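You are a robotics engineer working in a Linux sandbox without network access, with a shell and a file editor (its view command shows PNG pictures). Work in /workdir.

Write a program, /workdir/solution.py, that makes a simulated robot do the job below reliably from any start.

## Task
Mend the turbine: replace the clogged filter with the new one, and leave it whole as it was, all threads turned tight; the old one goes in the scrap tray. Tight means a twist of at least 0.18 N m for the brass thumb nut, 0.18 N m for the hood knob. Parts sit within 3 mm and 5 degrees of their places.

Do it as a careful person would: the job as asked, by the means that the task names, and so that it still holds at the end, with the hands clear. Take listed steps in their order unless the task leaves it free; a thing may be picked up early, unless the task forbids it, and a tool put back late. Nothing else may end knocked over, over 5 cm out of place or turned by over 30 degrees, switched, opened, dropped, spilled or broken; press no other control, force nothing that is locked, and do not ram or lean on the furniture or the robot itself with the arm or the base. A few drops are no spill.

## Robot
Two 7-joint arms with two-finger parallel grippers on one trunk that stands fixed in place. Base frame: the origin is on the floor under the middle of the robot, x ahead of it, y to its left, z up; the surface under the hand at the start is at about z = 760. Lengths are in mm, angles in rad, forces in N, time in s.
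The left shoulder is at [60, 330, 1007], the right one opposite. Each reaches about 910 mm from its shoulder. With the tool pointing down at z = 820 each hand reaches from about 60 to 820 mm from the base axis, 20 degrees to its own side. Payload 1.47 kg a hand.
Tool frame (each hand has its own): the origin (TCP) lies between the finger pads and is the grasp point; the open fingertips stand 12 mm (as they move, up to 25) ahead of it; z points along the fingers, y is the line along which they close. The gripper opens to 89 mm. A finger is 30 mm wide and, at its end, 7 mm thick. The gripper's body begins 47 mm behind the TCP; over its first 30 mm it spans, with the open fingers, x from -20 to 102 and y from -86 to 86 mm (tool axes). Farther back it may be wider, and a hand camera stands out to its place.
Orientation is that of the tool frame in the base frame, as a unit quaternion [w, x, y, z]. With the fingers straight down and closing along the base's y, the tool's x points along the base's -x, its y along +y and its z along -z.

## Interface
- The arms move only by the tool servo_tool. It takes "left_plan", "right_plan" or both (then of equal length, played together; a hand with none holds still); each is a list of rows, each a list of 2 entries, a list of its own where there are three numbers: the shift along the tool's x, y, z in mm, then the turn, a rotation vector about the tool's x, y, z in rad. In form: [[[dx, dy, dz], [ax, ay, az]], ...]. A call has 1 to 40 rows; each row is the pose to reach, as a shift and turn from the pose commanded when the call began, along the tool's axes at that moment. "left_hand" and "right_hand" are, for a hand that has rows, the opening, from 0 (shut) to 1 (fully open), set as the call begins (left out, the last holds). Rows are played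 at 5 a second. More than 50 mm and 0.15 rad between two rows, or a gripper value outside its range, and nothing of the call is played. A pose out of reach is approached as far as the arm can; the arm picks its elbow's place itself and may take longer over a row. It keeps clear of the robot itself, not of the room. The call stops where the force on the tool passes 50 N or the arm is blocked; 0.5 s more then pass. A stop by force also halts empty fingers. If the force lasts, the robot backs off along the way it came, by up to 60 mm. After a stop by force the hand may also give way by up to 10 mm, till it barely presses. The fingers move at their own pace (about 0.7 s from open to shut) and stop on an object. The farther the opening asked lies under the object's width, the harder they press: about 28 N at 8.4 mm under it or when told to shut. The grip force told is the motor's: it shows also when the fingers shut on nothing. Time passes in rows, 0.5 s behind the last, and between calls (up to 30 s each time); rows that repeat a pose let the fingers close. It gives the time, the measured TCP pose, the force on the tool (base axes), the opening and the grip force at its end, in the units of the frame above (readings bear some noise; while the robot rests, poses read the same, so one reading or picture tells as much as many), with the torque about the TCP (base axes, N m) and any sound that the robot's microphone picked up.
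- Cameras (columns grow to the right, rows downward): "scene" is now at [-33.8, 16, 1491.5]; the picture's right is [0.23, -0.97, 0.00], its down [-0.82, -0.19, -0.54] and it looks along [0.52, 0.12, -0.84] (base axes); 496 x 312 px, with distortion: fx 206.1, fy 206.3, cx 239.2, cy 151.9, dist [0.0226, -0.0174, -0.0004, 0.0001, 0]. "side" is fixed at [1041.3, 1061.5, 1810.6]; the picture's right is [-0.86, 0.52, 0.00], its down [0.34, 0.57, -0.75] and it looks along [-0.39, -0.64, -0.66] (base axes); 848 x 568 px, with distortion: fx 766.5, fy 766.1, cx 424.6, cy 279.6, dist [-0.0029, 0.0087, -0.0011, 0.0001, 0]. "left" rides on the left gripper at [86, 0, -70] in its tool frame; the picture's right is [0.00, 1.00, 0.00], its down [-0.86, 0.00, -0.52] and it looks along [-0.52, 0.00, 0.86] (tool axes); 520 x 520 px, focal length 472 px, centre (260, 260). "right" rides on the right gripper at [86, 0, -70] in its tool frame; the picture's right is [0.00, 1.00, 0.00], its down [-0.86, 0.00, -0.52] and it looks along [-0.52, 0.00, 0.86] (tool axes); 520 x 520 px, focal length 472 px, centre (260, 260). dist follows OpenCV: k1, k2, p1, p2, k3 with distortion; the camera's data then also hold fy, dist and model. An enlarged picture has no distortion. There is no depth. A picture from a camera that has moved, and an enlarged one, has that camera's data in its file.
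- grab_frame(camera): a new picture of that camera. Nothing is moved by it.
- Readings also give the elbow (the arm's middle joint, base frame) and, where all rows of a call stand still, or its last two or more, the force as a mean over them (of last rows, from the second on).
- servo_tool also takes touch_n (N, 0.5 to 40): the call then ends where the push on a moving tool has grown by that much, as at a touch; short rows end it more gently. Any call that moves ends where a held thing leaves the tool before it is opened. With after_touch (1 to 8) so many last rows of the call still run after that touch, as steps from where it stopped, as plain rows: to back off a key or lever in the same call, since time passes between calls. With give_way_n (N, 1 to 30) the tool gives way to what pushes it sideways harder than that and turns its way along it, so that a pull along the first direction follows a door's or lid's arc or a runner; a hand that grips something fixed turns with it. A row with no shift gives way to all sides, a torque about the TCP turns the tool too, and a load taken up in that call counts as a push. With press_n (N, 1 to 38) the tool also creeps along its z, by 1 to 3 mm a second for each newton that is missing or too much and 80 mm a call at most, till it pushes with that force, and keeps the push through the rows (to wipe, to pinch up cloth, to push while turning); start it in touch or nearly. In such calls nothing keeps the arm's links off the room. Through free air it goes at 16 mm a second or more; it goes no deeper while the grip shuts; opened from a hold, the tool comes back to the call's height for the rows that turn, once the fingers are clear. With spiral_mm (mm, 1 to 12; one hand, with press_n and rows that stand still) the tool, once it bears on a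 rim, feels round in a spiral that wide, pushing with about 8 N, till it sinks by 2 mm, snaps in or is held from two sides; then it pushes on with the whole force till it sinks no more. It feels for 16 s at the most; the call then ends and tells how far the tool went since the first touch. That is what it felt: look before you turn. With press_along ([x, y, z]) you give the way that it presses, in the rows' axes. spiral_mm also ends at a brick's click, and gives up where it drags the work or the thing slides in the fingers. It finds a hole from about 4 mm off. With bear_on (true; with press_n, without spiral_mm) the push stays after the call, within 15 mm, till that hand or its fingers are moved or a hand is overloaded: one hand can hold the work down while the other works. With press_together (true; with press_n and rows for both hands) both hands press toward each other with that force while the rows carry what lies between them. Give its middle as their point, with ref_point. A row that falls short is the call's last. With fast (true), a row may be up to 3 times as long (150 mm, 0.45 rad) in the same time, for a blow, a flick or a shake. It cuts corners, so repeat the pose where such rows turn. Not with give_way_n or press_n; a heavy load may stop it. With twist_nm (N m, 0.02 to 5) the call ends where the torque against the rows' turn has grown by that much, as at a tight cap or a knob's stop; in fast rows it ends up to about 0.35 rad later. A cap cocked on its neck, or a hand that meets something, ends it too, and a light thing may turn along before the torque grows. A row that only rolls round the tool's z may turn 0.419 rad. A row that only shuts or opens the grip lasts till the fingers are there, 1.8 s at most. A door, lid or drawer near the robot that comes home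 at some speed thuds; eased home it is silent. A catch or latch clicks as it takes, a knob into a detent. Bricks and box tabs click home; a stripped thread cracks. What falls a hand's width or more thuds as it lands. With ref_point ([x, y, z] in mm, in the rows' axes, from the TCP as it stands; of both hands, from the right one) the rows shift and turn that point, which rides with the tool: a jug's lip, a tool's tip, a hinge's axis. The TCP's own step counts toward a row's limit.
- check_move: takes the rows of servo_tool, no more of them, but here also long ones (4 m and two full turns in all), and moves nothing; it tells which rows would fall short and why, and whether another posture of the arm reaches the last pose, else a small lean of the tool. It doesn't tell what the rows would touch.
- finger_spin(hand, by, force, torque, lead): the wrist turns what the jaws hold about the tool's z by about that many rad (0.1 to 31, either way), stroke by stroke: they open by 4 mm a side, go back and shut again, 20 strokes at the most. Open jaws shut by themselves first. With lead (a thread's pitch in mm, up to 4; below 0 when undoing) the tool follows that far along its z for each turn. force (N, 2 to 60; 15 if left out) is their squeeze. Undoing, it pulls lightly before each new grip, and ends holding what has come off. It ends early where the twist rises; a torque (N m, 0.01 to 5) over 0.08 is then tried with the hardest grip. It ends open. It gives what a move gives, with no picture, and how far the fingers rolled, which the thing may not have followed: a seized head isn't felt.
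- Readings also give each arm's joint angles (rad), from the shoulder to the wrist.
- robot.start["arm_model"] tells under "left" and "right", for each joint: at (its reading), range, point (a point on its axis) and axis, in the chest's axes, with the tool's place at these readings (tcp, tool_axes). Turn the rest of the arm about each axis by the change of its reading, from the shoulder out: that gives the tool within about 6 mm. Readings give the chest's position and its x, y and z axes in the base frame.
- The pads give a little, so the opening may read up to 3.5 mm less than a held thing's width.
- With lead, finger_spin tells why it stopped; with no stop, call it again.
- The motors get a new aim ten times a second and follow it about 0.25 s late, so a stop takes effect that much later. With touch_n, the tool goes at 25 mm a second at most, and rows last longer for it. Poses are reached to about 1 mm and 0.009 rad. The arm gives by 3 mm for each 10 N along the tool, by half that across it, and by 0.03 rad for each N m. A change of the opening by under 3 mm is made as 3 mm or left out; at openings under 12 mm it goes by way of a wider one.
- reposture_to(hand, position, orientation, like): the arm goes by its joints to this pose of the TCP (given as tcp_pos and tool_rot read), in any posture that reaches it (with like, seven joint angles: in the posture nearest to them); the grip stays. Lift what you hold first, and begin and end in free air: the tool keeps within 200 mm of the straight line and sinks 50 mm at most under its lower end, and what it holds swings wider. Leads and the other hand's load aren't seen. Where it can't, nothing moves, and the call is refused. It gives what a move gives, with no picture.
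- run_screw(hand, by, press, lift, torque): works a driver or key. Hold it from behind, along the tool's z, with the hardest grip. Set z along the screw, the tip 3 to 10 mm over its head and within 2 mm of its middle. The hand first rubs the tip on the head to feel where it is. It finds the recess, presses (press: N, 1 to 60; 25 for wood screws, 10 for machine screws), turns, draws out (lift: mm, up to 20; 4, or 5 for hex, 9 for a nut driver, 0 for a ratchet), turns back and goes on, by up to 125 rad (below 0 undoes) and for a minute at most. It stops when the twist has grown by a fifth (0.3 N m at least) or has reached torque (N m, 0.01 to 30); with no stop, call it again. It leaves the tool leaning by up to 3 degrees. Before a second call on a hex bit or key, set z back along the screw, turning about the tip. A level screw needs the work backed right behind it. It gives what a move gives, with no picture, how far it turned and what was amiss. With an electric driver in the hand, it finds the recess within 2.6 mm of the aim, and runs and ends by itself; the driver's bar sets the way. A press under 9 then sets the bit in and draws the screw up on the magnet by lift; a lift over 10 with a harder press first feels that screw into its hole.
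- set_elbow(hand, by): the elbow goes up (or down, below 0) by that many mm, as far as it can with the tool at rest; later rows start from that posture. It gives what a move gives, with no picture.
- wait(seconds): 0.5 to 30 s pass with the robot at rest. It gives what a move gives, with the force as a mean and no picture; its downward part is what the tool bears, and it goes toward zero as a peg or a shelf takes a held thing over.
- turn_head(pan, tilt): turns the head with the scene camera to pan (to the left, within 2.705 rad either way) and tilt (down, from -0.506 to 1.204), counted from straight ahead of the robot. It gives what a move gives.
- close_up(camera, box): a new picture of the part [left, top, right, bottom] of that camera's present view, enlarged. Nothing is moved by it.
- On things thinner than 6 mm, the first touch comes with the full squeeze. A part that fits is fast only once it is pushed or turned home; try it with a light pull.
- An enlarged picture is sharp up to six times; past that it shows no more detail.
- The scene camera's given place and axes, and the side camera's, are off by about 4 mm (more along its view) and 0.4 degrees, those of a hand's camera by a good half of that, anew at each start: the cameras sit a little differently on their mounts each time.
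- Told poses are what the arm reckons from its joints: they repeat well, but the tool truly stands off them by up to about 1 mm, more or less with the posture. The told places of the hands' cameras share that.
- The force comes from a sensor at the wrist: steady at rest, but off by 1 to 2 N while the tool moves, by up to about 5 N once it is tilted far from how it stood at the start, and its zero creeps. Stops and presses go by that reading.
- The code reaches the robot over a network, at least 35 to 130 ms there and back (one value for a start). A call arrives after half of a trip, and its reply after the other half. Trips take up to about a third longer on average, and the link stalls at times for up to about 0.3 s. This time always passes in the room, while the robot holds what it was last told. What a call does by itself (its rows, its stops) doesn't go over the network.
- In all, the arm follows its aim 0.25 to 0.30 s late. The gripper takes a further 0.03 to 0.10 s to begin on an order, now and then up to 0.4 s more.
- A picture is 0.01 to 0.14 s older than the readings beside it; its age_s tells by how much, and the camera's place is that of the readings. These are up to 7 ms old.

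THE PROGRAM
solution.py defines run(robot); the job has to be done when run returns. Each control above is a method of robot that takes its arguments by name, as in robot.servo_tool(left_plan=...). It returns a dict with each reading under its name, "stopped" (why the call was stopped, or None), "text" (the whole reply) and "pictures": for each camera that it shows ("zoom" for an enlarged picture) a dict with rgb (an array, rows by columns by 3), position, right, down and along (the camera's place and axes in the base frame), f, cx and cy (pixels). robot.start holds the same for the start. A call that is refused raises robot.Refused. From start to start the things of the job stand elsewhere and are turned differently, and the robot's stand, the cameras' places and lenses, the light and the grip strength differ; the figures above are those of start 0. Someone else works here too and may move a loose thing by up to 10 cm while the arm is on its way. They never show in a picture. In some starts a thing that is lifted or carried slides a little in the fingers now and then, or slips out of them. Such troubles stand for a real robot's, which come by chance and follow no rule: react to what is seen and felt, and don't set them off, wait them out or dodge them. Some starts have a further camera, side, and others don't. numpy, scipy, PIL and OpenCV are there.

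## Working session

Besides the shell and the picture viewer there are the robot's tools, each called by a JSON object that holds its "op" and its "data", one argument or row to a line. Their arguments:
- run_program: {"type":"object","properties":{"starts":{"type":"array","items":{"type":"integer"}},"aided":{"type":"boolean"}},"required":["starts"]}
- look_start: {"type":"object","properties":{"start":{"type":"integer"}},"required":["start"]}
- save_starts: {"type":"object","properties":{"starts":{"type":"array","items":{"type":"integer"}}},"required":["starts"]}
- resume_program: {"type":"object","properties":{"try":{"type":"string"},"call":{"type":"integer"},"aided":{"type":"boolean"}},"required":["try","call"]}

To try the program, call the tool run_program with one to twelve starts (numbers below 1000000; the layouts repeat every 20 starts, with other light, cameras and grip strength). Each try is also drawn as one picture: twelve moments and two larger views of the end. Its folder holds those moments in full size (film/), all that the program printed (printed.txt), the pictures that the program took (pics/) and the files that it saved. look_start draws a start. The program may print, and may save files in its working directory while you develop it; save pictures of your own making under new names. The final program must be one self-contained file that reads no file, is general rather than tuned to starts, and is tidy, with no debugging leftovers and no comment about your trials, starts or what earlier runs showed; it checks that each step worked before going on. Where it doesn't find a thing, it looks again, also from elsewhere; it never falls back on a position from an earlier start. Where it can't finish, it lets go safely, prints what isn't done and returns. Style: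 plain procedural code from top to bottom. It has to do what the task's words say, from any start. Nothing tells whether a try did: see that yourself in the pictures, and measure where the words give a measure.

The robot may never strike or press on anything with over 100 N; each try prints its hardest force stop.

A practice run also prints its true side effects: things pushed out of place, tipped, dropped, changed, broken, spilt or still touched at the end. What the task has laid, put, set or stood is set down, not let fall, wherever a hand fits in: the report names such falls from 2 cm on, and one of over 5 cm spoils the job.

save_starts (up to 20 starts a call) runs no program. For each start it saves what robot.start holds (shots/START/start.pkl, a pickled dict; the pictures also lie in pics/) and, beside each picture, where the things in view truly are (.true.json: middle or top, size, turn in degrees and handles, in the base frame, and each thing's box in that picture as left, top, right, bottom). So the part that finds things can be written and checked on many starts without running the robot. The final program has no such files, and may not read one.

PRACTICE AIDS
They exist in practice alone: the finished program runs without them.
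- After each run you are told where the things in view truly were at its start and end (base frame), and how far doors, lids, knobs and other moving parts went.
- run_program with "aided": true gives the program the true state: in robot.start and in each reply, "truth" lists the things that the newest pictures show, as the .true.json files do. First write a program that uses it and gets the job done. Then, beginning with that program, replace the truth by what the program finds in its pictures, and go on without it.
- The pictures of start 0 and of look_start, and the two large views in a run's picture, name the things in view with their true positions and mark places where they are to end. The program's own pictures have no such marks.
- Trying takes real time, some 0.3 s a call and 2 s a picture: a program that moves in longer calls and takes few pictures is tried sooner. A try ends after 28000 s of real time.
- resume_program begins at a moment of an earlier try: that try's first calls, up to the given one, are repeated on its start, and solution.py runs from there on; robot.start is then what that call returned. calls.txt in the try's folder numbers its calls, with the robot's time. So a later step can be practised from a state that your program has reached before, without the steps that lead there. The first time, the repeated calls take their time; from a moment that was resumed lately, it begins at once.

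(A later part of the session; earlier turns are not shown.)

```bash
cd /workdir; wc -l src/*.py; cat src/a_head.py src/b_see.py
```

```text
   90 src/a_head.py
  241 src/b_see.py
  273 src/c_arm.py
  214 src/d_find.py
  290 src/e_job.py
 1108 total
"""Mend the spray turbine: swap its clogged filter for the new one.

One hand takes the stack apart (knob, hood, nut, plate, filter), parks the parts on bare table, stands the old
filter in the scrap tray and builds the stack up again on the new filter. Things are found by fitting their
outlines to the edges in a picture. A part that slips or is moved is looked for, stood up and taken again.
Lengths are in mm, angles in rad, places in the base frame.
"""
import cv2
import numpy as np
from scipy.ndimage import distance_transform_edt, label
from scipy.optimize import least_squares
from scipy.spatial.transform import Rotation

UP = np.array([0.0, 0.0, 1.0])
TABLE, TRAY_FLOOR, DECK, STUD_TIP, RACK_TOP = 760.0, 764.0, 835.0, 942.0, 970.0
SHOULDERS = {'left': np.array([60.0, 330.0]), 'right': np.array([60.0, -330.0])}
CAMERA = np.array([86.0, 0.0, -70.0])  # in the tool's axes
PADS = 19.0  # how far ahead of the TCP a part is gripped
FULL_OPENING = 89.0
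LEANS = (-0.95, 0.45)  # how far the tool can lean near the table, camera up and camera down
TWIST = 0.3  # N m, well over the 0.18 that counts as tight

# Turned shapes as corners (radius, height), from the foot round the outside to the top.
FILTER = [(16, 0), (27.55, 0), (27.85, 1.2), (27.85, 41.6), (27.85, 44.3), (27.55, 45), (16.4, 45), (16, 43.2)]
PLATE = [(4.5, 0), (27.75, 0), (27.75, 3), (11.9, 3), (11.9, 12.5), (11.4, 14), (4.5, 14)]
NUT = [(5.28, 0), (13.6, 0), (13.6, 12.8), (5.28, 12.8)]
HOOD = [(3.62, 0), (37.5, 0), (37.05, 84.15), (19.8, 84.15), (19.8, 96.65), (18.95, 99), (3.62, 99)]
KNOB = [(3.6, 0), (14.6, 0), (14.45, 13.9), (10.95, 17), (0, 17)]
STUD_END = [(0, -8), (3, -8), (3, -1), (2, 0), (0, 0)]
HOOD_AND_KNOB = HOOD[:-1] + [(radius, level + 99) for radius, level in KNOB[1:]]

# seat: level of the foot when fitted; waist: where it is gripped, over its foot; width: between the pads;
# tilts: the ways it can come to rest; even: the same either way up; thread: the length of its thread.
STANDING, LYING, INVERTED = 0.0, np.pi / 2, np.pi
PARTS = {
    'old filter': dict(shape=FILTER, seat=839.0, waist=39.5, width=55.7, tilts=(STANDING, LYING), even=True),
    'new filter': dict(shape=FILTER, seat=839.0, waist=39.5, width=55.7, tilts=(STANDING, LYING), even=True),
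    'plate': dict(shape=PLATE, seat=884.0, waist=10.0, width=23.4, tilts=(STANDING, INVERTED)),
    'nut': dict(shape=NUT, seat=898.0, waist=7.5, width=27.5, tilts=(STANDING, LYING), even=True,
                pitch=1.25, thread=9.0),
    'hood': dict(shape=HOOD, seat=835.0, waist=91.0, width=39.6, tilts=(STANDING, LYING)),
    'knob': dict(shape=KNOB, seat=934.0, waist=8.0, width=29.3, tilts=(STANDING, LYING, INVERTED),
                 pitch=1.0, thread=6.0),
}

# Straight edges of the other things, about their own middles.
CASE_EDGES = [(-59, -79, 834), (59, -79, 834), (59, 79, 834), (-59, 79, 834), (-59, -79, 834)]
TRAY_EDGES = [(-54, -49, 785), (54, -49, 785), (54, 49, 785), (-54, 49, 785), (-54, -49, 785)]
LEAFLET_EDGES = [(96, -210, 761), (-96, -210, 761), (52, -210, 1025), (52, 210, 1025), (-96, 210, 761),
                 (-96, -210, 761)]

S = {}  # what is known of the arm and of the bench


class Setback(Exception):
    """A step did not work as it should."""
#DEV-BEGIN
import pickle, time, copy
LOG = open('log.txt', 'w'); REC = []; SNAP = {}
np.set_printoptions(suppress=True, precision=2, linewidth=250)
TRUE = {'old filter': 'clogged filter', 'new filter': 'new filter', 'plate': 'filter plate', 'nut': 'brass thumb nut', 'hood': 'filter hood', 'knob': 'hood knob', 'case': 'spray turbine'}
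def note(*a):
    print('#%d %.0fs' % (S.get('calls', 0), S['reading']['clock']), *[round(float(x), 2) if isinstance(x, (float, np.floating)) else x for x in a], file=LOG, flush=True)
def truth(name):
    for t in S.get('truth', []):
        if t['name'] == TRUE.get(name) and 'centre' in t:
            return 'TRUE %s tilt %s z %s' % (t['centre'], t['tilt'], t['foot_top_z'])
    return ''
def record(tag, name, pic, result, support, **more):
    REC.append(dict(call=pic['call'], tag=tag, name=name, result=np.array(result), support=support, pose=measured(), mount=S['mount'].copy(), truth=S.get('truth'), stud=np.array(S.get('stud', 0)), head=pic.get('head'), **more))
    pickle.dump(REC, open('records.pkl', 'wb'))
    note(tag, name, 'pic', pic['call'], np.array(result), 'support', support, truth(name))
def dump():
    pickle.dump((SNAP, S.get('map')), open('snap.pkl', 'wb'))
class Spy:
    def __init__(self, robot): self.robot, self.start, self.Refused = robot, robot.start, robot.Refused
    def __getattr__(self, name):
        def call(**kw):
            SNAP[S.get('calls', 0)] = copy.deepcopy({k: v for k, v in S.items() if k not in ('robot', 'reading', 'map', 'head view', 'truth')})
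            r = getattr(self.robot, name)(**kw); S['calls'] = S.get('calls', 0) + 1
            if r.get('pictures'):
                S['truth'] = r.get('truth', [])
                for p in r['pictures'].values(): p['call'] = S['calls']
            if name in ('servo_tool', 'finger_spin', 'wait') and 'hand' in S:
                h = S['hand']
                extra = {k: v for k, v in r.items() if not k.startswith(('left', 'right', 'chest', 'head', 'text', 'pictures', 'truth', 'clock', 'stopped', 'arm_model'))}
                print('   #%d %.0fs' % (S['calls'], r['clock']), name[:5], {k: v for k, v in kw.items() if not k.endswith(('plan', 'hand'))} or '', r[h + '_tcp_pos'], 'j7 %.2f' % r[h + '_joint angles'][6], 'F', r[h + '_ft_force'], 'Tz', r[h + '_wrist_torque'][2], 'w', r[h + '_width'], (r['stopped'] or '')[:120], extra or '', file=LOG, flush=True)
            return r
        return call
#DEV-END


# ---------------------------------------------------------------- shapes
# The place of a part is (x, y, z of its middle, tilt of its axis, bearing toward which its top is tilted).

def radius_of(shape):
    return max(radius for radius, _ in shape)


def height_of(shape):
    return max(level for _, level in shape)


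def rise_of(shape, tilt):
    """How high the middle of a tilted shape is over its lowest point."""
    return max(radius * abs(np.sin(tilt)) + (height_of(shape) / 2 - level) * np.cos(tilt) for radius, level in shape)


def axis_of(place):
    tilt, bearing = place[..., 3], place[..., 4]
    return np.stack([np.sin(tilt) * np.cos(bearing), np.sin(tilt) * np.sin(bearing), np.cos(tilt)], -1)


def standing(shape, foot):
    return np.r_[foot + height_of(shape) / 2 * UP, STANDING, 0.0]


def around(xy, radius, low, high):
    """Points that enclose an upright cylinder."""
    angles = np.arange(12) * np.pi / 6
    return np.array([[xy[0] + radius * np.cos(a), xy[1] + radius * np.sin(a), z] for a in angles for z in {low, high}])


def shell(shape, place):
    """Points on the rims of a turned shape."""
    rims = np.vstack([around((0, 0), radius, level, level) for radius, level in shape])
    return place[:3] + Rotation.from_euler('yz', place[3:]).apply(rims - height_of(shape) / 2 * UP)


def grid(centre, span, step):
    axes = [c + s * np.arange(-np.ceil(w / s), np.ceil(w / s) + 1) for c, w, s in np.broadcast(centre, span, step)]
    return np.stack(np.meshgrid(*axes, indexing='ij'), -1).reshape(-1, len(axes))


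def turned_outline(shape, feet, axes, eye, count=36):
    """Rims and flanks of a turned shape at many places: points, tangents, and which of them the eye sees."""
    corners = np.array(shape, float)
    bore = corners[0, 0]
    sides = np.roll(corners, -1, 0) - corners
    axes = np.broadcast_to(axes, feet.shape)
    high = ((eye - feet) * axes).sum(1, keepdims=True)
    toward = eye - feet - high * axes
    far = np.linalg.norm(toward, axis=1, keepdims=True) + 1e-6
    curves = []
    for (radius, level), after, before in zip(corners, sides, np.roll(sides, 1, 0)):
        angle = (np.arange(count) + 0.5) * 2 * np.pi / count
        faces = [side[1] * (far * np.cos(angle) - radius) > side[0] * (high - level) for side in (after, before)]
        if radius <= bore:
            seen = faces[0 if level == corners[0, 1] else 1] & (radius > 0)
        elif before[0] * after[1] > before[1] * after[0]:
            seen = faces[0] | faces[1]
        else:
            seen = faces[0] & faces[1]
        curves.append(np.broadcast_arrays(angle, radius, level, seen, False))
        if abs(after[0]) < 0.5 and after[1] > 5:
            angle = np.arccos(np.minimum(radius / far, 1)) * np.repeat([-1, 1], count // 4)
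            along = np.tile(np.arange(count // 4) + 0.5, 2) / (count // 4)
            curves.append(np.broadcast_arrays(angle, radius + after[0] * along, level + after[1] * along,
                                              far > radius, True))
    columns = [np.hstack(column) for column in zip(*curves)]
    angle, radius, level, seen, flank = (column[:, columns[3].any(0)] for column in columns)
    x, y = radius * np.cos(angle), radius * np.sin(angle)
    for disc_radius, disc_level in corners[corners[:, 0] > bore]:
        share = (disc_level - level) / (high - level + 1e-9)
        passes = np.hypot(x + share * (far - x), y - share * y) > disc_radius - 0.1
        seen &= (radius == bore) | passes | (share <= 0) | (share > 1)
    basis = np.stack([toward / far, np.cross(axes, toward / far), axes], 1)
    tangents = np.stack([-y / radius * ~flank, x / radius * ~flank, flank], -1)
    return feet[:, None] + np.stack([x, y, level], -1) @ basis, tangents @ basis, seen


def straight_outline(edges, places, count=24):
    """The same for a chain of straight edges at many places (x, y, turn)."""
    corners = np.array(edges, float)
    ways = np.diff(corners, axis=0)
    points = (corners[:-1, None] + ways[:, None] * ((np.arange(count) + 0.5) / count)[:, None]).reshape(-1, 3)
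    tangents = np.repeat(ways / np.linalg.norm(ways, axis=1, keepdims=True), count, 0)
    turns = Rotation.from_rotvec(-places[:, 2:] * UP).as_matrix()
    return points @ turns + (places * [1, 1, 0])[:, None], tangents @ turns, np.ones((len(places), len(points)), bool)


# ---------------------------------------------------------------- fitting outlines to pictures

def project(pic, points):
    offset = np.asarray(points, float) - pic['position']
    scale = pic['f'] / np.maximum(offset @ pic['along'], 1.0)
    return np.stack([pic['cx'] - 0.5 + scale * (offset @ pic['right']),
                     pic['cy'] - 0.5 + scale * (offset @ pic['down'])], -1)


def sample(image, pixels):
    pixels = pixels.astype(np.float32)
    return cv2.remap(image, pixels[..., 0], pixels[..., 1], cv2.INTER_LINEAR)


def log_colour(pic):
    """Logarithms of red, green and blue, with the picture's brightness and colour cast taken out."""
    logs = np.log(cv2.GaussianBlur(pic['rgb'].astype(np.float32), (0, 0), 1.3) + 12)
    return logs - np.median(logs, (0, 1))


def coloured_patch(pic, colour, level, size, near, span):
    """The middle of the fullest square of red or blue at this level, and how full it is."""
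    red, green, blue = np.moveaxis(log_colour(pic), -1, 0)
    mask = blue - red > 0.4 if colour == 'blue' else (red - green > 0.35) & (red + blue - 2 * green > 0.35)
    cells = grid([*near[:2], level], (span, span, 0), 5.0)
    side = round(len(cells) ** 0.5)
    plan = sample(mask.astype(np.float32), project(pic, cells.reshape(side, side, 3)))
    share = cv2.blur(plan, (size // 5, size // 5), borderType=cv2.BORDER_CONSTANT)
    return cells[share.argmax(), :2], share.max()


def edge_field(pic, blur):
    """For each pixel the doubled direction of its edge, as a vector whose length tells how clear the edge is."""
    key = ('edges', round(2 * np.log2(max(blur, 1.0))))
    if key not in pic:
        blur = 2 ** (key[1] / 2)
        smooth = cv2.GaussianBlur(16 * np.sqrt(pic['rgb'].astype(np.float32) + 4), (0, 0), blur)
        du, dv = (cv2.Sobel(smooth, -1, *order) * blur / 8 for order in ((1, 0), (0, 1)))
        uu, vv, uv = (du * du).mean(2), (dv * dv).mean(2), (du * dv).mean(2)
        strength = np.sqrt(uu + vv)
        gain = (0.6 + 0.4 * strength / (strength + 12)) / (uu + vv + 1)
        pic[key] = np.dstack([(uu - vv) * gain, 2 * uv * gain]).astype(np.float32)
    return pic[key]


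def edge_support(pic, outline, blur):
    """For each outline, about the share of it that lies along edges of the picture."""
    points, tangents, seen = outline
    pixels = project(pic, points)
    du, dv = np.moveaxis(project(pic, points + 0.2 * tangents) - pixels, -1, 0)
    shown = seen & (pixels > 1).all(-1) & (pixels < np.subtract(pic['rgb'].shape[1::-1], 2)).all(-1)
    field = sample(edge_field(pic, blur), pixels)
    match = (field[..., 0] * (dv * dv - du * du) - field[..., 1] * 2 * du * dv) / (du * du + dv * dv + 1e-12)
    return (match * shown).sum(1) / np.maximum(shown.sum(1), 0.7 * seen.sum(1) + 1)


def fit(pic, model, centre, span, step, allowed=None):
    """Search the model's parameters from coarse to fine; return the best ones and their support."""
    step = np.broadcast_to(step, len(centre)).astype(float)
    depth = np.linalg.norm(model(np.array([centre], float))[0][0].mean(0) - pic['position'])
    while True:
        guesses = grid(centre, span, step)
        pixels = step[0] * pic['f'] / depth
        batches = np.array_split(guesses, len(guesses) // 1500 + 1)
        support = np.concatenate([edge_support(pic, model(batch), pixels / 2) for batch in batches])
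        if allowed:
            support *= allowed(guesses)
        centre = guesses[support.argmax()]
        if pixels < 0.5:
            return centre, support.max()
        step = step / 2
        span = 3 * step * (np.asarray(span) > 0)


def fit_upright(pic, shape, near, span, rise=0.0):
    """The foot of an upright turned shape, up to span beside near and up to rise over or under it."""
    step = min(span / 4, radius_of(shape) / 7)
    return fit(pic, lambda feet: turned_outline(shape, feet, UP, pic['position']), near, (span, span, rise), step)


def fit_floating(pic, shape, near, span):
    """The foot of an upright turned shape whose distance is told by its size."""
    middle = near + height_of(shape) / 2 * UP - pic['position']
    ray = middle / np.linalg.norm(middle)
    basis = np.array([pic['right'], np.cross(ray, pic['right']), ray])
    step = radius_of(shape) / 20
    best, support = fit(pic, lambda shifts: turned_outline(shape, near + shifts @ basis, UP, pic['position']),
                        np.zeros(3), (span, span, 8), (step, step, 4))
    return near + best @ basis, support


def fit_straight(pic, edges, near, span, turn_span):
    """Place and turn of a thing with straight edges."""
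    step = min(span / 4, 6.0)
    size = np.abs(np.array(edges)[:, :2]).max()
    return fit(pic, lambda places: straight_outline(edges, places), near, (span, span, turn_span),
               (step, step, step / size))


def fit_resting(pic, name, near, span):
    """The place of a part that rests on the bench in any of its ways, up to span from near."""
    shape = PARTS[name]['shape']
    taken = [(place[:2], radius_of(PARTS[other]['shape'])) for other, place in S['loose'].items() if other != name]

    def places(guesses):
        levels = surface(guesses[:, :2]) + rise_of(shape, tilt)
        return np.c_[guesses[:, :2], levels, np.full(len(guesses), tilt), guesses[:, 2]]

    def model(guesses):
        middles = places(guesses)
        axes = axis_of(middles)
        return turned_outline(shape, middles[:, :3] - height_of(shape) / 2 * axes, axes, pic['position'])

    def free(guesses):
        return np.all([np.linalg.norm(guesses[:, :2] - xy, axis=1) > r + 4 for xy, r in taken + [(S['stud'], 6)]], 0)

    best, best_support = None, -1.0
    for tilt in PARTS[name]['tilts']:
        step = min(span / 5, radius_of(shape) / (5 if tilt == LYING else 7))
        guess, support = fit(pic, model, (*near[:2], 0.0), (span, span, np.pi * (tilt == LYING)), (step, step, 0.2), free)
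        note('      tilt', tilt, guess, support) #DEV
        if support > best_support:
            best, best_support = places(guess[None])[0], support
        if span > 50 and support > 0.55:
            break
    return best, best_support


def fit_held(pic, pose, name):
    """The middle of an upright part between the fingers, in the tool's axes, and its pitch toward the camera."""
    shape, axes = PARTS[name]['shape'], attitude(pose)
    height = height_of(shape)
    top = (PADS + PARTS[name]['waist'] - height) * UP
    ray = (top - CAMERA) / np.linalg.norm(top - CAMERA)
    basis = np.array([[ray[2], 0, -ray[0]], [0, 1, 0], ray])

    def in_tool(guesses):
        pitch = guesses[:, 3]
        axis = np.stack([np.sin(pitch), 0 * pitch, -np.cos(pitch)], -1)
        return top + guesses[:, :3] @ basis - height * axis, axis

    def model(guesses):
        feet, part_axes = in_tool(guesses)
        return turned_outline(shape, pose[:3] + feet @ axes.T, part_axes @ axes.T, pic['position'])

    pitch = np.clip(S['grip'][1], -0.3, 0.3)
    best, support = fit(pic, model, (0, 0, 0, pitch), (10, 0.8, 12, 0.36), (0.8, 0.8, 3.0, 0.06))
    foot, axis = in_tool(best[None])
    record('held', name, pic, np.r_[best[:3] @ basis, best[3]], support, foot=pose[:3] + axes @ foot[0], axis=axes @ axis[0]) #DEV
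    return (foot[0] + height / 2 * axis[0], best[3]), support
```

```bash
cd /workdir; cat src/c_arm.py src/d_find.py
```

```text
# ---------------------------------------------------------------- the arm
# A pose is (x, y, z, bearing, lean about x, lean about y) of a tool that points down; the bearing is the
# direction in which its camera stands out.

def leaning(position, bearing, lean=0.0):
    return np.r_[position, bearing, -lean * np.sin(bearing), lean * np.cos(bearing)]


def raised(pose, by):
    return pose + [0, 0, by, 0, 0, 0]


def turned(pose, by):
    return pose + [0, 0, 0, by, 0, 0]


def attitude(pose):
    turn = Rotation.from_rotvec([pose[4], pose[5], 0]) * Rotation.from_rotvec(pose[3] * UP)
    return turn.as_matrix() * [1, -1, -1]


def heading(place):
    """The bearing at which the wrist is in the middle of its travel."""
    x, y = place[:2] - SHOULDERS[S['hand']]
    return np.arctan2(y, x)


def stud_pose(z, turn=0.0):
    return leaning([*S['stud'], z], heading(S['stud']) + turn)


def spare_reach(pose):
    """How much farther the arm could stretch at this pose."""
    wrist = pose[:3] - 247 * attitude(pose)[:, 2]
    return 649 - np.hypot(np.linalg.norm(wrist[:2] - SHOULDERS[S['hand']]) - 76, wrist[2] - 1007)


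def reading(name):
    return S['reading'][S['hand'] + '_' + name]


def measured():
    position = np.array(reading('tcp_pos'), float)
    turn = Rotation.from_quat(np.roll(reading('tool_rot'), -1)).as_matrix() * [1, -1, -1]
    lean = np.cross(UP, turn[:, 2]) / np.sinc(np.arccos(min(turn[2, 2], 1.0)) / np.pi)
    bearing = (Rotation.from_rotvec(-lean) * Rotation.from_matrix(turn)).as_rotvec()[2]
    rough = heading(position) + reading('joint angles')[6] * (1 if S['hand'] == 'left' else -1)
    return np.r_[position, bearing + 2 * np.pi * round((rough - bearing) / (2 * np.pi)), lean[:2]]


def use_hand(hand):
    S['hand'] = hand
    S['pose'] = measured()


def move(*goals, step=40.0, settle=0, **options):
    """Go through the goals on straight lines. True if the arm got there, False if a touch or twist ended the move."""
    path = [S['pose']]
    for goal in goals:
        way = goal - path[-1]
        rows = int(max(np.linalg.norm(way[:3]) / step, np.linalg.norm(way[3:]) / 0.14)) + 1
        path += list(np.linspace(path[-1], goal, rows + 1)[1:])
    path += path[-1:] * settle
    for first in range(1, len(path), 40):
        start, poses = S['pose'], path[first:first + 40]
        back = attitude(start).T
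        plan = [[(back @ (pose - start)[:3]).tolist(), Rotation.from_matrix(back @ attitude(pose)).as_rotvec().tolist()]
                for pose in poses]
        S['reading'] = S['robot'].servo_tool(**{S['hand'] + '_plan': plan}, **options)
        stop, reached = S['reading']['stopped'], measured()
        S['pose'] = poses[-1].copy()
        if stop and "row's line" in stop and np.allclose(np.delete(start, 2), np.delete(poses[-1], 2), atol=0.01):
            S['pose'][2] = reached[2]
        elif stop or 'spiral_mm' in options or np.linalg.norm((reached - S['pose'])[:3]) > 6:
            S['pose'] = reached
        elif 'press_n' in options:
            S['pose'][2] = reached[2]
        elif not options:
            S['pose'] += (reached - S['pose']) * [0.5, 0.5, 0.5, 0.3, 0.3, 0.3]
        check_hold()
        if stop and not {'touch_n', 'twist_nm', 'spiral_mm'} & set(options):
            raise Setback('the arm was stopped: ' + stop)
        if stop:
            return False
    return True


def check_hold():
    name = S['held']
    if name and (reading('width') < PARTS[name]['width'] - 6 or 'left the tool' in (S['reading']['stopped'] or '')):
        S['held'] = None
        if name not in S['stack']:
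            below = (S['pose'][:3] + attitude(S['pose']) @ S['grip'][0])[:2]
            S['loose'][name] = standing(PARTS[name]['shape'], np.r_[below, surface(below)])
        raise Setback('the %s slipped from the fingers' % name)


def set_fingers(opening):
    move(S['pose'], **{S['hand'] + '_hand': min(opening / FULL_OPENING, 1.0)})


def feel_to(z, force=3.0, step=2.0):
    """Go straight up or down to z; True if the tool met something on the way."""
    return not move(raised(S['pose'], z - S['pose'][2]), step=step, touch_n=force)


def spin(by, pitch, torque):
    """Turn a threaded part stroke by stroke (clockwise if by is positive); return why that ended, if it did."""
    lead = pitch if by > 0 else -pitch
    S['reading'] = S['robot'].finger_spin(hand=S['hand'], by=by, force=15, torque=torque, lead=lead)
    S['pose'] = measured()
    return S['reading']['stopped'] or ''


# ---------------------------------------------------------------- the cameras

def camera_axes(pic):
    return np.c_[pic['right'], pic['down'], pic['along']]


def with_mount(pic, mount):
    """The picture with its camera shifted and turned by the mount's error, given in the camera's axes."""
    axes = camera_axes(pic)
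    right, down, along = (axes @ Rotation.from_rotvec(mount[3:]).as_matrix()).T
    return dict(pic, position=pic['position'] + axes @ mount[:3], right=right, down=down, along=along)


def enlarge(camera, view, size, points):
    pixels = project(view, points)
    low = np.clip(pixels.min(0), 0, np.subtract(size, 40))
    high = np.clip(pixels.max(0), low + 40, size)
    return S['robot'].close_up(camera=camera, box=np.r_[low, high].round().astype(int).tolist())['pictures']['zoom']


def hand_picture(points=None):
    """A picture of the hand camera, enlarged to these points if any are given."""
    if points is None:
        pic = S['robot'].grab_frame(camera=S['hand'])['pictures'][S['hand']]
    else:
        pose = measured()
        axes = attitude(pose)
        view = dict(position=pose[:3] + axes @ CAMERA, right=axes[:, 1], down=axes @ [-0.857, 0, -0.515],
                    along=axes @ [-0.515, 0, 0.857], f=472, cx=260, cy=260)
        pic = enlarge(S['hand'], view, (520, 520), points)
    return with_mount(pic, S['mount'])


def head_picture(points):
    """A picture of the head camera, enlarged to these points."""
    view = S['head view']
    pic = enlarge('scene', view, view['rgb'].shape[1::-1], points)
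    pic['head'] = np.array(S['head shift']) #DEV
    return dict(pic, position=pic['position'] + np.r_[S['head shift'], 0])


def turn_head(pan, tilt):
    S['reading'] = S['robot'].turn_head(pan=float(pan), tilt=tilt)
    S['head view'] = S['robot'].grab_frame(camera='scene')['pictures']['scene']


# ---------------------------------------------------------------- keeping clear of things

def placed(points, place):
    return Rotation.from_rotvec(place[2] * UP).apply(points) + [place[0], place[1], 0]


def within(xy, place, half_sides):
    cos, sin = np.cos(place[2]), np.sin(place[2])
    return (abs((xy - place[:2]) @ [[cos, -sin], [sin, cos]]) < half_sides).all(-1)


def surface(xy):
    """The level of the table, the tray or the turbine at these places."""
    level = np.where(within(xy, S['tray'], (54, 49)), TRAY_FLOOR, TABLE)
    level = np.where(within(xy, np.r_[S['stud'], S['case turn']], (60, 80)), DECK, level)
    distance = np.linalg.norm(xy - S['stud'], axis=-1)
    for name in S['stack']:
        for radius, height in PARTS[name]['shape']:
            level = np.maximum(level, (distance < radius) * (PARTS[name]['seat'] + height))
    return level


def obstacles(skip=None):
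    """Points on the upper sides of all that stands on the bench."""
    board = grid([-22, 0, 0], (74, 210, 0), (9.25, 15, 1))
    board[:, 2] = TABLE + (board[:, 0] + 96) * 265 / 148
    case = np.r_[grid([0, 0, DECK], (60, 80, 0), 10), grid([0, 88, 812], (12, 6, 0), 6)]
    clouds = [placed(board, S['leaflet']), placed(case, [*S['stud'], S['case turn']]),
              straight_outline(TRAY_EDGES, S['tray'][None], 12)[0][0],
              grid([S['racks'], 0, RACK_TOP], (0, 900, 0), 15), around(S['stud'], 4, 900, STUD_TIP)]
    places = {name: standing(PARTS[name]['shape'], np.r_[S['stud'], PARTS[name]['seat']]) for name in S['stack']}
    clouds += [shell(PARTS[name]['shape'], place) for name, place in {**places, **S['loose']}.items() if name != skip]
    return np.vstack(clouds)


def clearance(pose, points, opening, held=None):
    """The least distance from the points to the gripper and its load, taken as boxes that reach far up."""
    half = opening / 2
    boxes = [(-15, 15, half + 8, 25), (-15, 15, half + 15, 11), (-17, 17, half + 26, -5), (-20, 20, half + 41, -28),
             (-36, 36, 47, -47), (0, 103, 16, -47), (-53, 0, 13, -75), (-48, 48, 48, -130)]
    if held:
        shape, (middle, pitch) = PARTS[held]['shape'], S['grip']
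        boxes.append((middle[0] - rise_of(shape, pitch + LYING), middle[0] + rise_of(shape, pitch - LYING),
                      radius_of(shape), middle[2] + rise_of(shape, pitch)))
    x, y, z = ((points - pose[:3]) @ attitude(pose)).T
    back, front, side, depth = np.array(boxes, float).T[..., None]
    gaps = np.maximum([np.maximum(back - x, x - front), abs(y) - side, z - depth], 0)
    return np.linalg.norm(gaps, axis=0).min()


def travel(goal):
    """Go to the goal over whatever stands between; where the goal itself is too tight, end over it."""
    points = obstacles()
    way = goal - S['pose']
    path = np.linspace(S['pose'], goal, int(max(np.linalg.norm(way[:2]) / 25, np.linalg.norm(way[3:]) / 0.13)) + 2)
    for pose in path:
        while clearance(pose, points, reading('width'), S['held']) < 12:
            pose[2] += 4
    levels = np.pad(path[:, 2], 1, mode='edge')
    end = path[-1].copy()
    path[:, 2] = np.max([levels[:-2], levels[1:-1], levels[2:]], 0)
    move(*path, end, step=30.0 if S['held'] else 45.0, settle=1)


def roomiest(name, poses, costs):
    """Which of these poses leaves most room to open the fingers round the part, less its cost; and that room."""
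    points = obstacles(skip=name)
    distances = np.linalg.norm(points[:, :2] - poses[0][:2], axis=1)
    points = points[distances <= max(330, distances.min())]
    rooms = [min(clearance(pose, points, PARTS[name]['width'] + 14), spare_reach(raised(pose, 40))) for pose in poses]
    turns = [abs(pose[3] - heading(pose)) for pose in poses]
    best = np.argmax(np.minimum(rooms, 25) + 8 * np.minimum(rooms, 5) - 1.5 * np.array(turns) - costs)
    return best, rooms[best]


def plan_grip(name, place):
    """The pose for taking a resting part, the grip that it gives, and the room round the gripper."""
    part, axis = PARTS[name], axis_of(place)
    turns = np.linspace(-2.6, 2.6, 41)
    if place[3] == LYING:
        turns = (place[4] - heading(place) + np.array([0, np.pi])) % (2 * np.pi) - np.pi
    poses, grips, costs = [], [], []
    for turn in turns[abs(turns) < 2.7]:
        for lean in np.arange(LEANS[0] if abs(turn) < 0.9 else -LEANS[1], LEANS[1] + 0.01, 0.05)[::-3]:
            pose = leaning(place[:3], heading(place) + turn, lean)
            axes = attitude(pose)
            top = -axis if part.get('even') and axis @ axes[:, 0] < 0 and place[3] == LYING else axis
            pose[:3] += (part['waist'] - height_of(part['shape']) / 2) * top - PADS * axes[:, 2] + 8 * abs(lean) * UP
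            pitch = np.arctan2(top @ axes[:, 0], -top @ axes[:, 2])
            poses.append(pose)
            grips.append(((place[:3] - pose[:3]) @ axes, pitch))
            costs.append(60 * abs(lean) if place[3] == STANDING else 30 * abs(pitch + np.clip(-pitch, *LEANS)))
    best, room = roomiest(name, poses, costs)
    return poses[best], grips[best], room


def pose_for(spot, bearing):
    """The pose that stands the held part on this spot, as nearly upright as the tool can lean."""
    middle, pitch = S['grip']
    lean = np.clip(-pitch, *LEANS)
    pose = leaning(spot + rise_of(PARTS[S['held']]['shape'], pitch + lean) * UP, bearing, lean)
    pose[:3] -= attitude(pose) @ middle
    return pose


def plan_release(spot):
    """The pose for standing the held part on this spot, and the room round the gripper."""
    widest = 0.8 if S['grip'][1] > LEANS[1] else 2.6
    poses = [pose_for(spot, heading(spot) + turn) for turn in np.linspace(-widest, widest, 41)]
    best, room = roomiest(S['held'], poses, 0.0)
    return poses[best], room


# ---------------------------------------------------------------- finding things

def park_hand():
    """Take the hand up and aside, out of the head camera's view."""
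    aside = np.array([270.0, 520.0 if S['hand'] == 'left' else -520.0, 1200.0])
    up = raised(S['pose'], max(1060.0 - S['pose'][2], 0.0))
    while spare_reach(up) < 10 and up[2] > S['pose'][2]:
        up[2] -= 5
    move(up, leaning(aside, heading(aside)))


def map_bare_table():
    """Map the even surface that the tray stands on: for each cell, how far it extends all round."""
    cells = grid([S['tray'][0], S['tray'][1] - 50, TABLE], (260, 520, 0), 4.0).reshape(131, -1, 3)
    pic = head_picture(cells.reshape(-1, 3))
    colour = sample(log_colour(pic) + 9, project(pic, cells))
    near_tray = abs(np.linalg.norm(cells[..., :2] - S['tray'][:2], axis=2) - 95) < 10
    colour -= np.median(colour[near_tray], 0)
    brightness = colour.mean(2)
    slope = cv2.morphologyEx(brightness, cv2.MORPH_GRADIENT, np.ones((3, 3)))
    even = (np.linalg.norm(colour - brightness[..., None], axis=2) < 0.07) & (abs(brightness) < 0.35) & (slope < 0.12)
    regions = label(cv2.morphologyEx(cv2.medianBlur(even.astype(np.uint8), 3), cv2.MORPH_OPEN, np.ones((3, 3))))[0]
    table = regions == np.bincount(regions[near_tray & (regions > 0)], minlength=2)[1:].argmax() + 1
    extent = 4 * distance_transform_edt(np.pad(table[1:-1, 1:-1], 1))
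    S['map'] = np.dstack([cells[..., :2], extent])[::3, ::3].reshape(-1, 3)


def survey():
    """Find the turbine, the tray, the leaflet stand and the new filter with the head camera."""
    for pan, tilt in ((0.1, 0.9), (-0.3, 0.8), (0.5, 0.8), (0.1, 0.6), (0.1, 1.1)):
        turn_head(pan, tilt)
        pic = head_picture(around((500, 0), 600, TABLE, TABLE))
        case, blue = coloured_patch(pic, 'blue', 820, 150, (500, 0), 400)
        tray, red = coloured_patch(pic, 'red', 772, 100, (500, 0), 500)
        if blue < 0.35 or red < 0.7:
            continue
        pic = head_picture(around(case, 130, TABLE, 950))
        stack, stack_support = fit_upright(pic, HOOD_AND_KNOB, np.r_[case, DECK], 50)
        S['stud'] = stack[:2]
        S['case turn'] = fit_straight(pic, CASE_EDGES, [*S['stud'], 0], 5, 1.6)[0][2]
        S['racks'] = S['stud'][0] + 145
        pic = head_picture(around(tray, 110, TABLE, TABLE))
        S['tray'], tray_support = fit_straight(pic, TRAY_EDGES, [*tray, 0], 8, 0.8)
        beside = S['stud'] + [0, 390]
        pic = head_picture(around(beside, 300, TABLE, 1030))
        S['leaflet'], leaflet_support = fit_straight(pic, LEAFLET_EDGES, [*beside, 0], 150, 0.4)
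        pic = head_picture(around(S['stud'], 270, TABLE, 800))
        spare, filter_support = fit_upright(pic, FILTER, np.r_[S['stud'], TABLE], 300)
        S['loose']['new filter'] = standing(FILTER, spare)
        note('survey', S['stud'], stack_support, S['case turn'], 'tray', S['tray'], tray_support, 'leaflet', S['leaflet'], leaflet_support, 'filter', spare, filter_support) #DEV
        if min(stack_support, tray_support, leaflet_support, filter_support) > 0.35:
            return map_bare_table()
    raise Setback('the turbine, the tray, the leaflet and the new filter were not all seen')


def calibrate():
    """Look at the knob from several sides and heights, and work out how the hand camera truly sits."""
    seen_by_head = S['stud']
    sight_stud()
    seat, sights = PARTS['knob']['seat'], []
    for aside, ahead, z, turn in ((0, 0, 1045, -2.1), (0, 0, 990, -2.1), (0, 0, 990, 0), (45, 0, 1020, 0),
                                  (-45, 0, 1020, 0), (0, -40, 1000, 0), (0, 0, 1045, 0), (0, 0, 1045, 2.1),
                                  (0, 0, 990, 2.1)):
        pose = stud_pose(z, turn)
        pose[:3] += attitude(pose) @ [ahead, aside, 0]
        if spare_reach(pose) < 5:
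            continue
        travel(pose)
        pic = hand_picture(around(S['stud'], 24, seat - 2, seat + 19))
        foot, support = fit_floating(pic, KNOB, np.r_[S['stud'], seat], 6)
        record('calib', 'knob', pic, foot, support) #DEV
        if support > 0.4:
            sights.append((pic, (foot + 14 * UP - pic['position']) @ camera_axes(pic)))
    if len(sights) < 5:
        raise Setback('the hand camera did not see the knob well enough')

    def misses(guess):
        errors = []
        for pic, seen in sights:
            view = with_mount(pic, guess[:6])
            due = ([*guess[6:], seat + 14] - view['position']) @ camera_axes(view)
            errors += [*(due[:2] - seen[:2] * due[2] / seen[2]) / 0.15, (due[2] - seen[2]) / (0.004 * seen[2])]
        return np.r_[errors, guess[:3] / 3, guess[3:6] / 0.005]

    result = least_squares(misses, np.r_[np.zeros(6), S['stud']], loss='soft_l1', x_scale='jac')
    S['mount'], S['stud'] = result.x[:6], result.x[6:]
    note('mount', S['mount'][:3], S['mount'][3:] * 1000, 'stud', S['stud'], 'res', result.fun[:-6]) #DEV
    shift = S['stud'] - seen_by_head
    if np.linalg.norm(shift) < 25:
        S['head shift'] = shift
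        for place in (S['tray'], S['leaflet'], S['map'], S['loose']['new filter']):
            place[..., :2] += shift


def sight_stud():
    """Renew the turbine's place by its case, then by the stud's tip or the knob on it; True if that was seen."""
    set_fingers(FULL_OPENING)
    for turn in (0.0, -1.2, 1.2, 0.0):
        travel(stud_pose(1045.0, turn))
        pic = hand_picture()
        case, support = fit_straight(pic, CASE_EDGES, [*S['stud'], S['case turn']], 120, 0.7)
        record('case', 'case', pic, case, support) #DEV
        if support < 0.3:
            continue
        moved = np.linalg.norm(case[:2] - S['stud'])
        S['stud'], S['case turn'] = case[:2], case[2]
        if moved > 25:
            continue
        travel(stud_pose(995.0, turn))
        pic = hand_picture(around(case, 24, 925, 958))
        if 'knob' in S['stack']:
            place, support = fit_floating(pic, KNOB, np.r_[S['stud'], PARTS['knob']['seat'] + 2], 7)
        else:
            place, support = fit_upright(pic, STUD_END, np.r_[S['stud'], STUD_TIP], 4)
        record('tip', 'knob' if 'knob' in S['stack'] else 'tip', pic, place, support) #DEV
        if support > 0.35:
            S['stud'] = place[:2]
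            return True
    return False


def sight_on_stud(name):
    """The foot of a part that is on the stud, at whatever height; None if it is not there."""
    shape, seat = PARTS[name]['shape'], PARTS[name]['seat']
    play = max(shape[0][0] - 4, 1.5)
    rise = min((STUD_TIP - seat) / 2, 12.0 if radius_of(shape) > 20 else 24.0)
    for turn in (0.0, 1.2, -1.2):
        travel(stud_pose(995.0, turn))
        pic = hand_picture(around(S['stud'], radius_of(shape) + play + 4, seat, seat + 2 * rise + height_of(shape)))
        foot, support = fit_upright(pic, shape, np.r_[S['stud'], seat + rise], max(play, 2.0), rise + 3)
        record('top', name, pic, foot, support) #DEV
        if support > 0.36:
            return foot
    return None


def look_down(spot, height, turn):
    """A wide picture of the hand camera round this spot."""
    bearing = heading(spot) + turn
    pose = leaning([*spot + 30 * np.array([np.cos(bearing), np.sin(bearing)]), surface(spot) + 185 + height], bearing)
    while spare_reach(pose) < 10:
        pose[:3] += 0.02 * (np.r_[SHOULDERS[S['hand']], 900] - pose[:3])
    travel(pose)
    return hand_picture()


def hover_over(name, place):
    """Bring the open fingers just over a place and look closely; return the grip pose if the part is there."""
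    shape = PARTS[name]['shape']
    size = np.hypot(radius_of(shape), height_of(shape) / 2)
    for _ in range(3):
        S['loose'][name] = place
        pose, S['grip'], room = plan_grip(name, place)
        note('grip pose', name, pose, S['grip'], 'room', room) #DEV
        if room < 1.5:
            return None
        set_fingers(PARTS[name]['width'] + 14)
        travel(raised(pose, 60.0))
        if feel_to(pose[2] + 22 + 12 * (place[3] == LYING), force=4.0, step=5.0):
            return None
        pic = hand_picture(around(place, size + 8, place[2] - rise_of(shape, place[3]), place[2] + size / 2))
        seen, support = fit_resting(pic, name, place, 12)
        record('near', name, pic, seen, support) #DEV
        if support < 0.36:
            return None
        if np.linalg.norm(axis_of(seen) - axis_of(place)) < 0.1 and np.linalg.norm((seen - place)[:3]) < 4:
            S['loose'][name] = seen
            return pose + np.r_[(seen - place)[:3], 0, 0, 0]
        place = seen
    return None


def search(name):
    """Find a loose part, first round its last known place, then along the bench; return the grip pose."""
    last = S['loose'][name]
    height = min(height_of(PARTS[name]['shape']), 60)
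    views = [(0, 0.0), (0, 0.0), (0, 2.1), (0, None), (0, -2.1)]
    views += [(aside * side, turn) for turn in (None, 2.1) for aside in (200, 400, 600) for side in (-1, 1)]
    for aside, turn in views:
        spot = last[:2] + [0, aside]
        if turn is None:
            park_hand()
            pic = head_picture(around(spot, 170, TABLE, TABLE + 60))
        elif spare_reach(leaning([*spot, 800], 0.0)) > -60:
            set_fingers(FULL_OPENING)
            pic = look_down(spot, height, turn)
        else:
            continue
        place, support = fit_resting(pic, name, spot, 135)
        record('far', name, pic, place, support, near=last) #DEV
        pose = hover_over(name, place) if support > (0.15 if aside == 0 else 0.3) else None
        if pose is not None:
            return pose
        if support > 0.5:
            last = place
        S['loose'][name] = last
    raise Setback('the %s was not found where the hand can take it' % name)


def gauge_held():
    """See how the held part sits in the fingers; False if it is not nearly upright in them."""
    name, pose = S['held'], measured()
    middle, pitch = S['grip']
    if abs(pitch) > 0.5:
        return False
    shape = PARTS[name]['shape']
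    x, y, z = pose[:3] + attitude(pose) @ middle
    pic = hand_picture(around((x, y), radius_of(shape) + 8, z - height_of(shape) / 2 - 6, z + height_of(shape) / 2 + 3))
    grip, support = fit_held(pic, pose, name)
    if support > 0.3:
        S['grip'] = grip
    return support > 0.3 and abs(grip[1]) < 0.2
```

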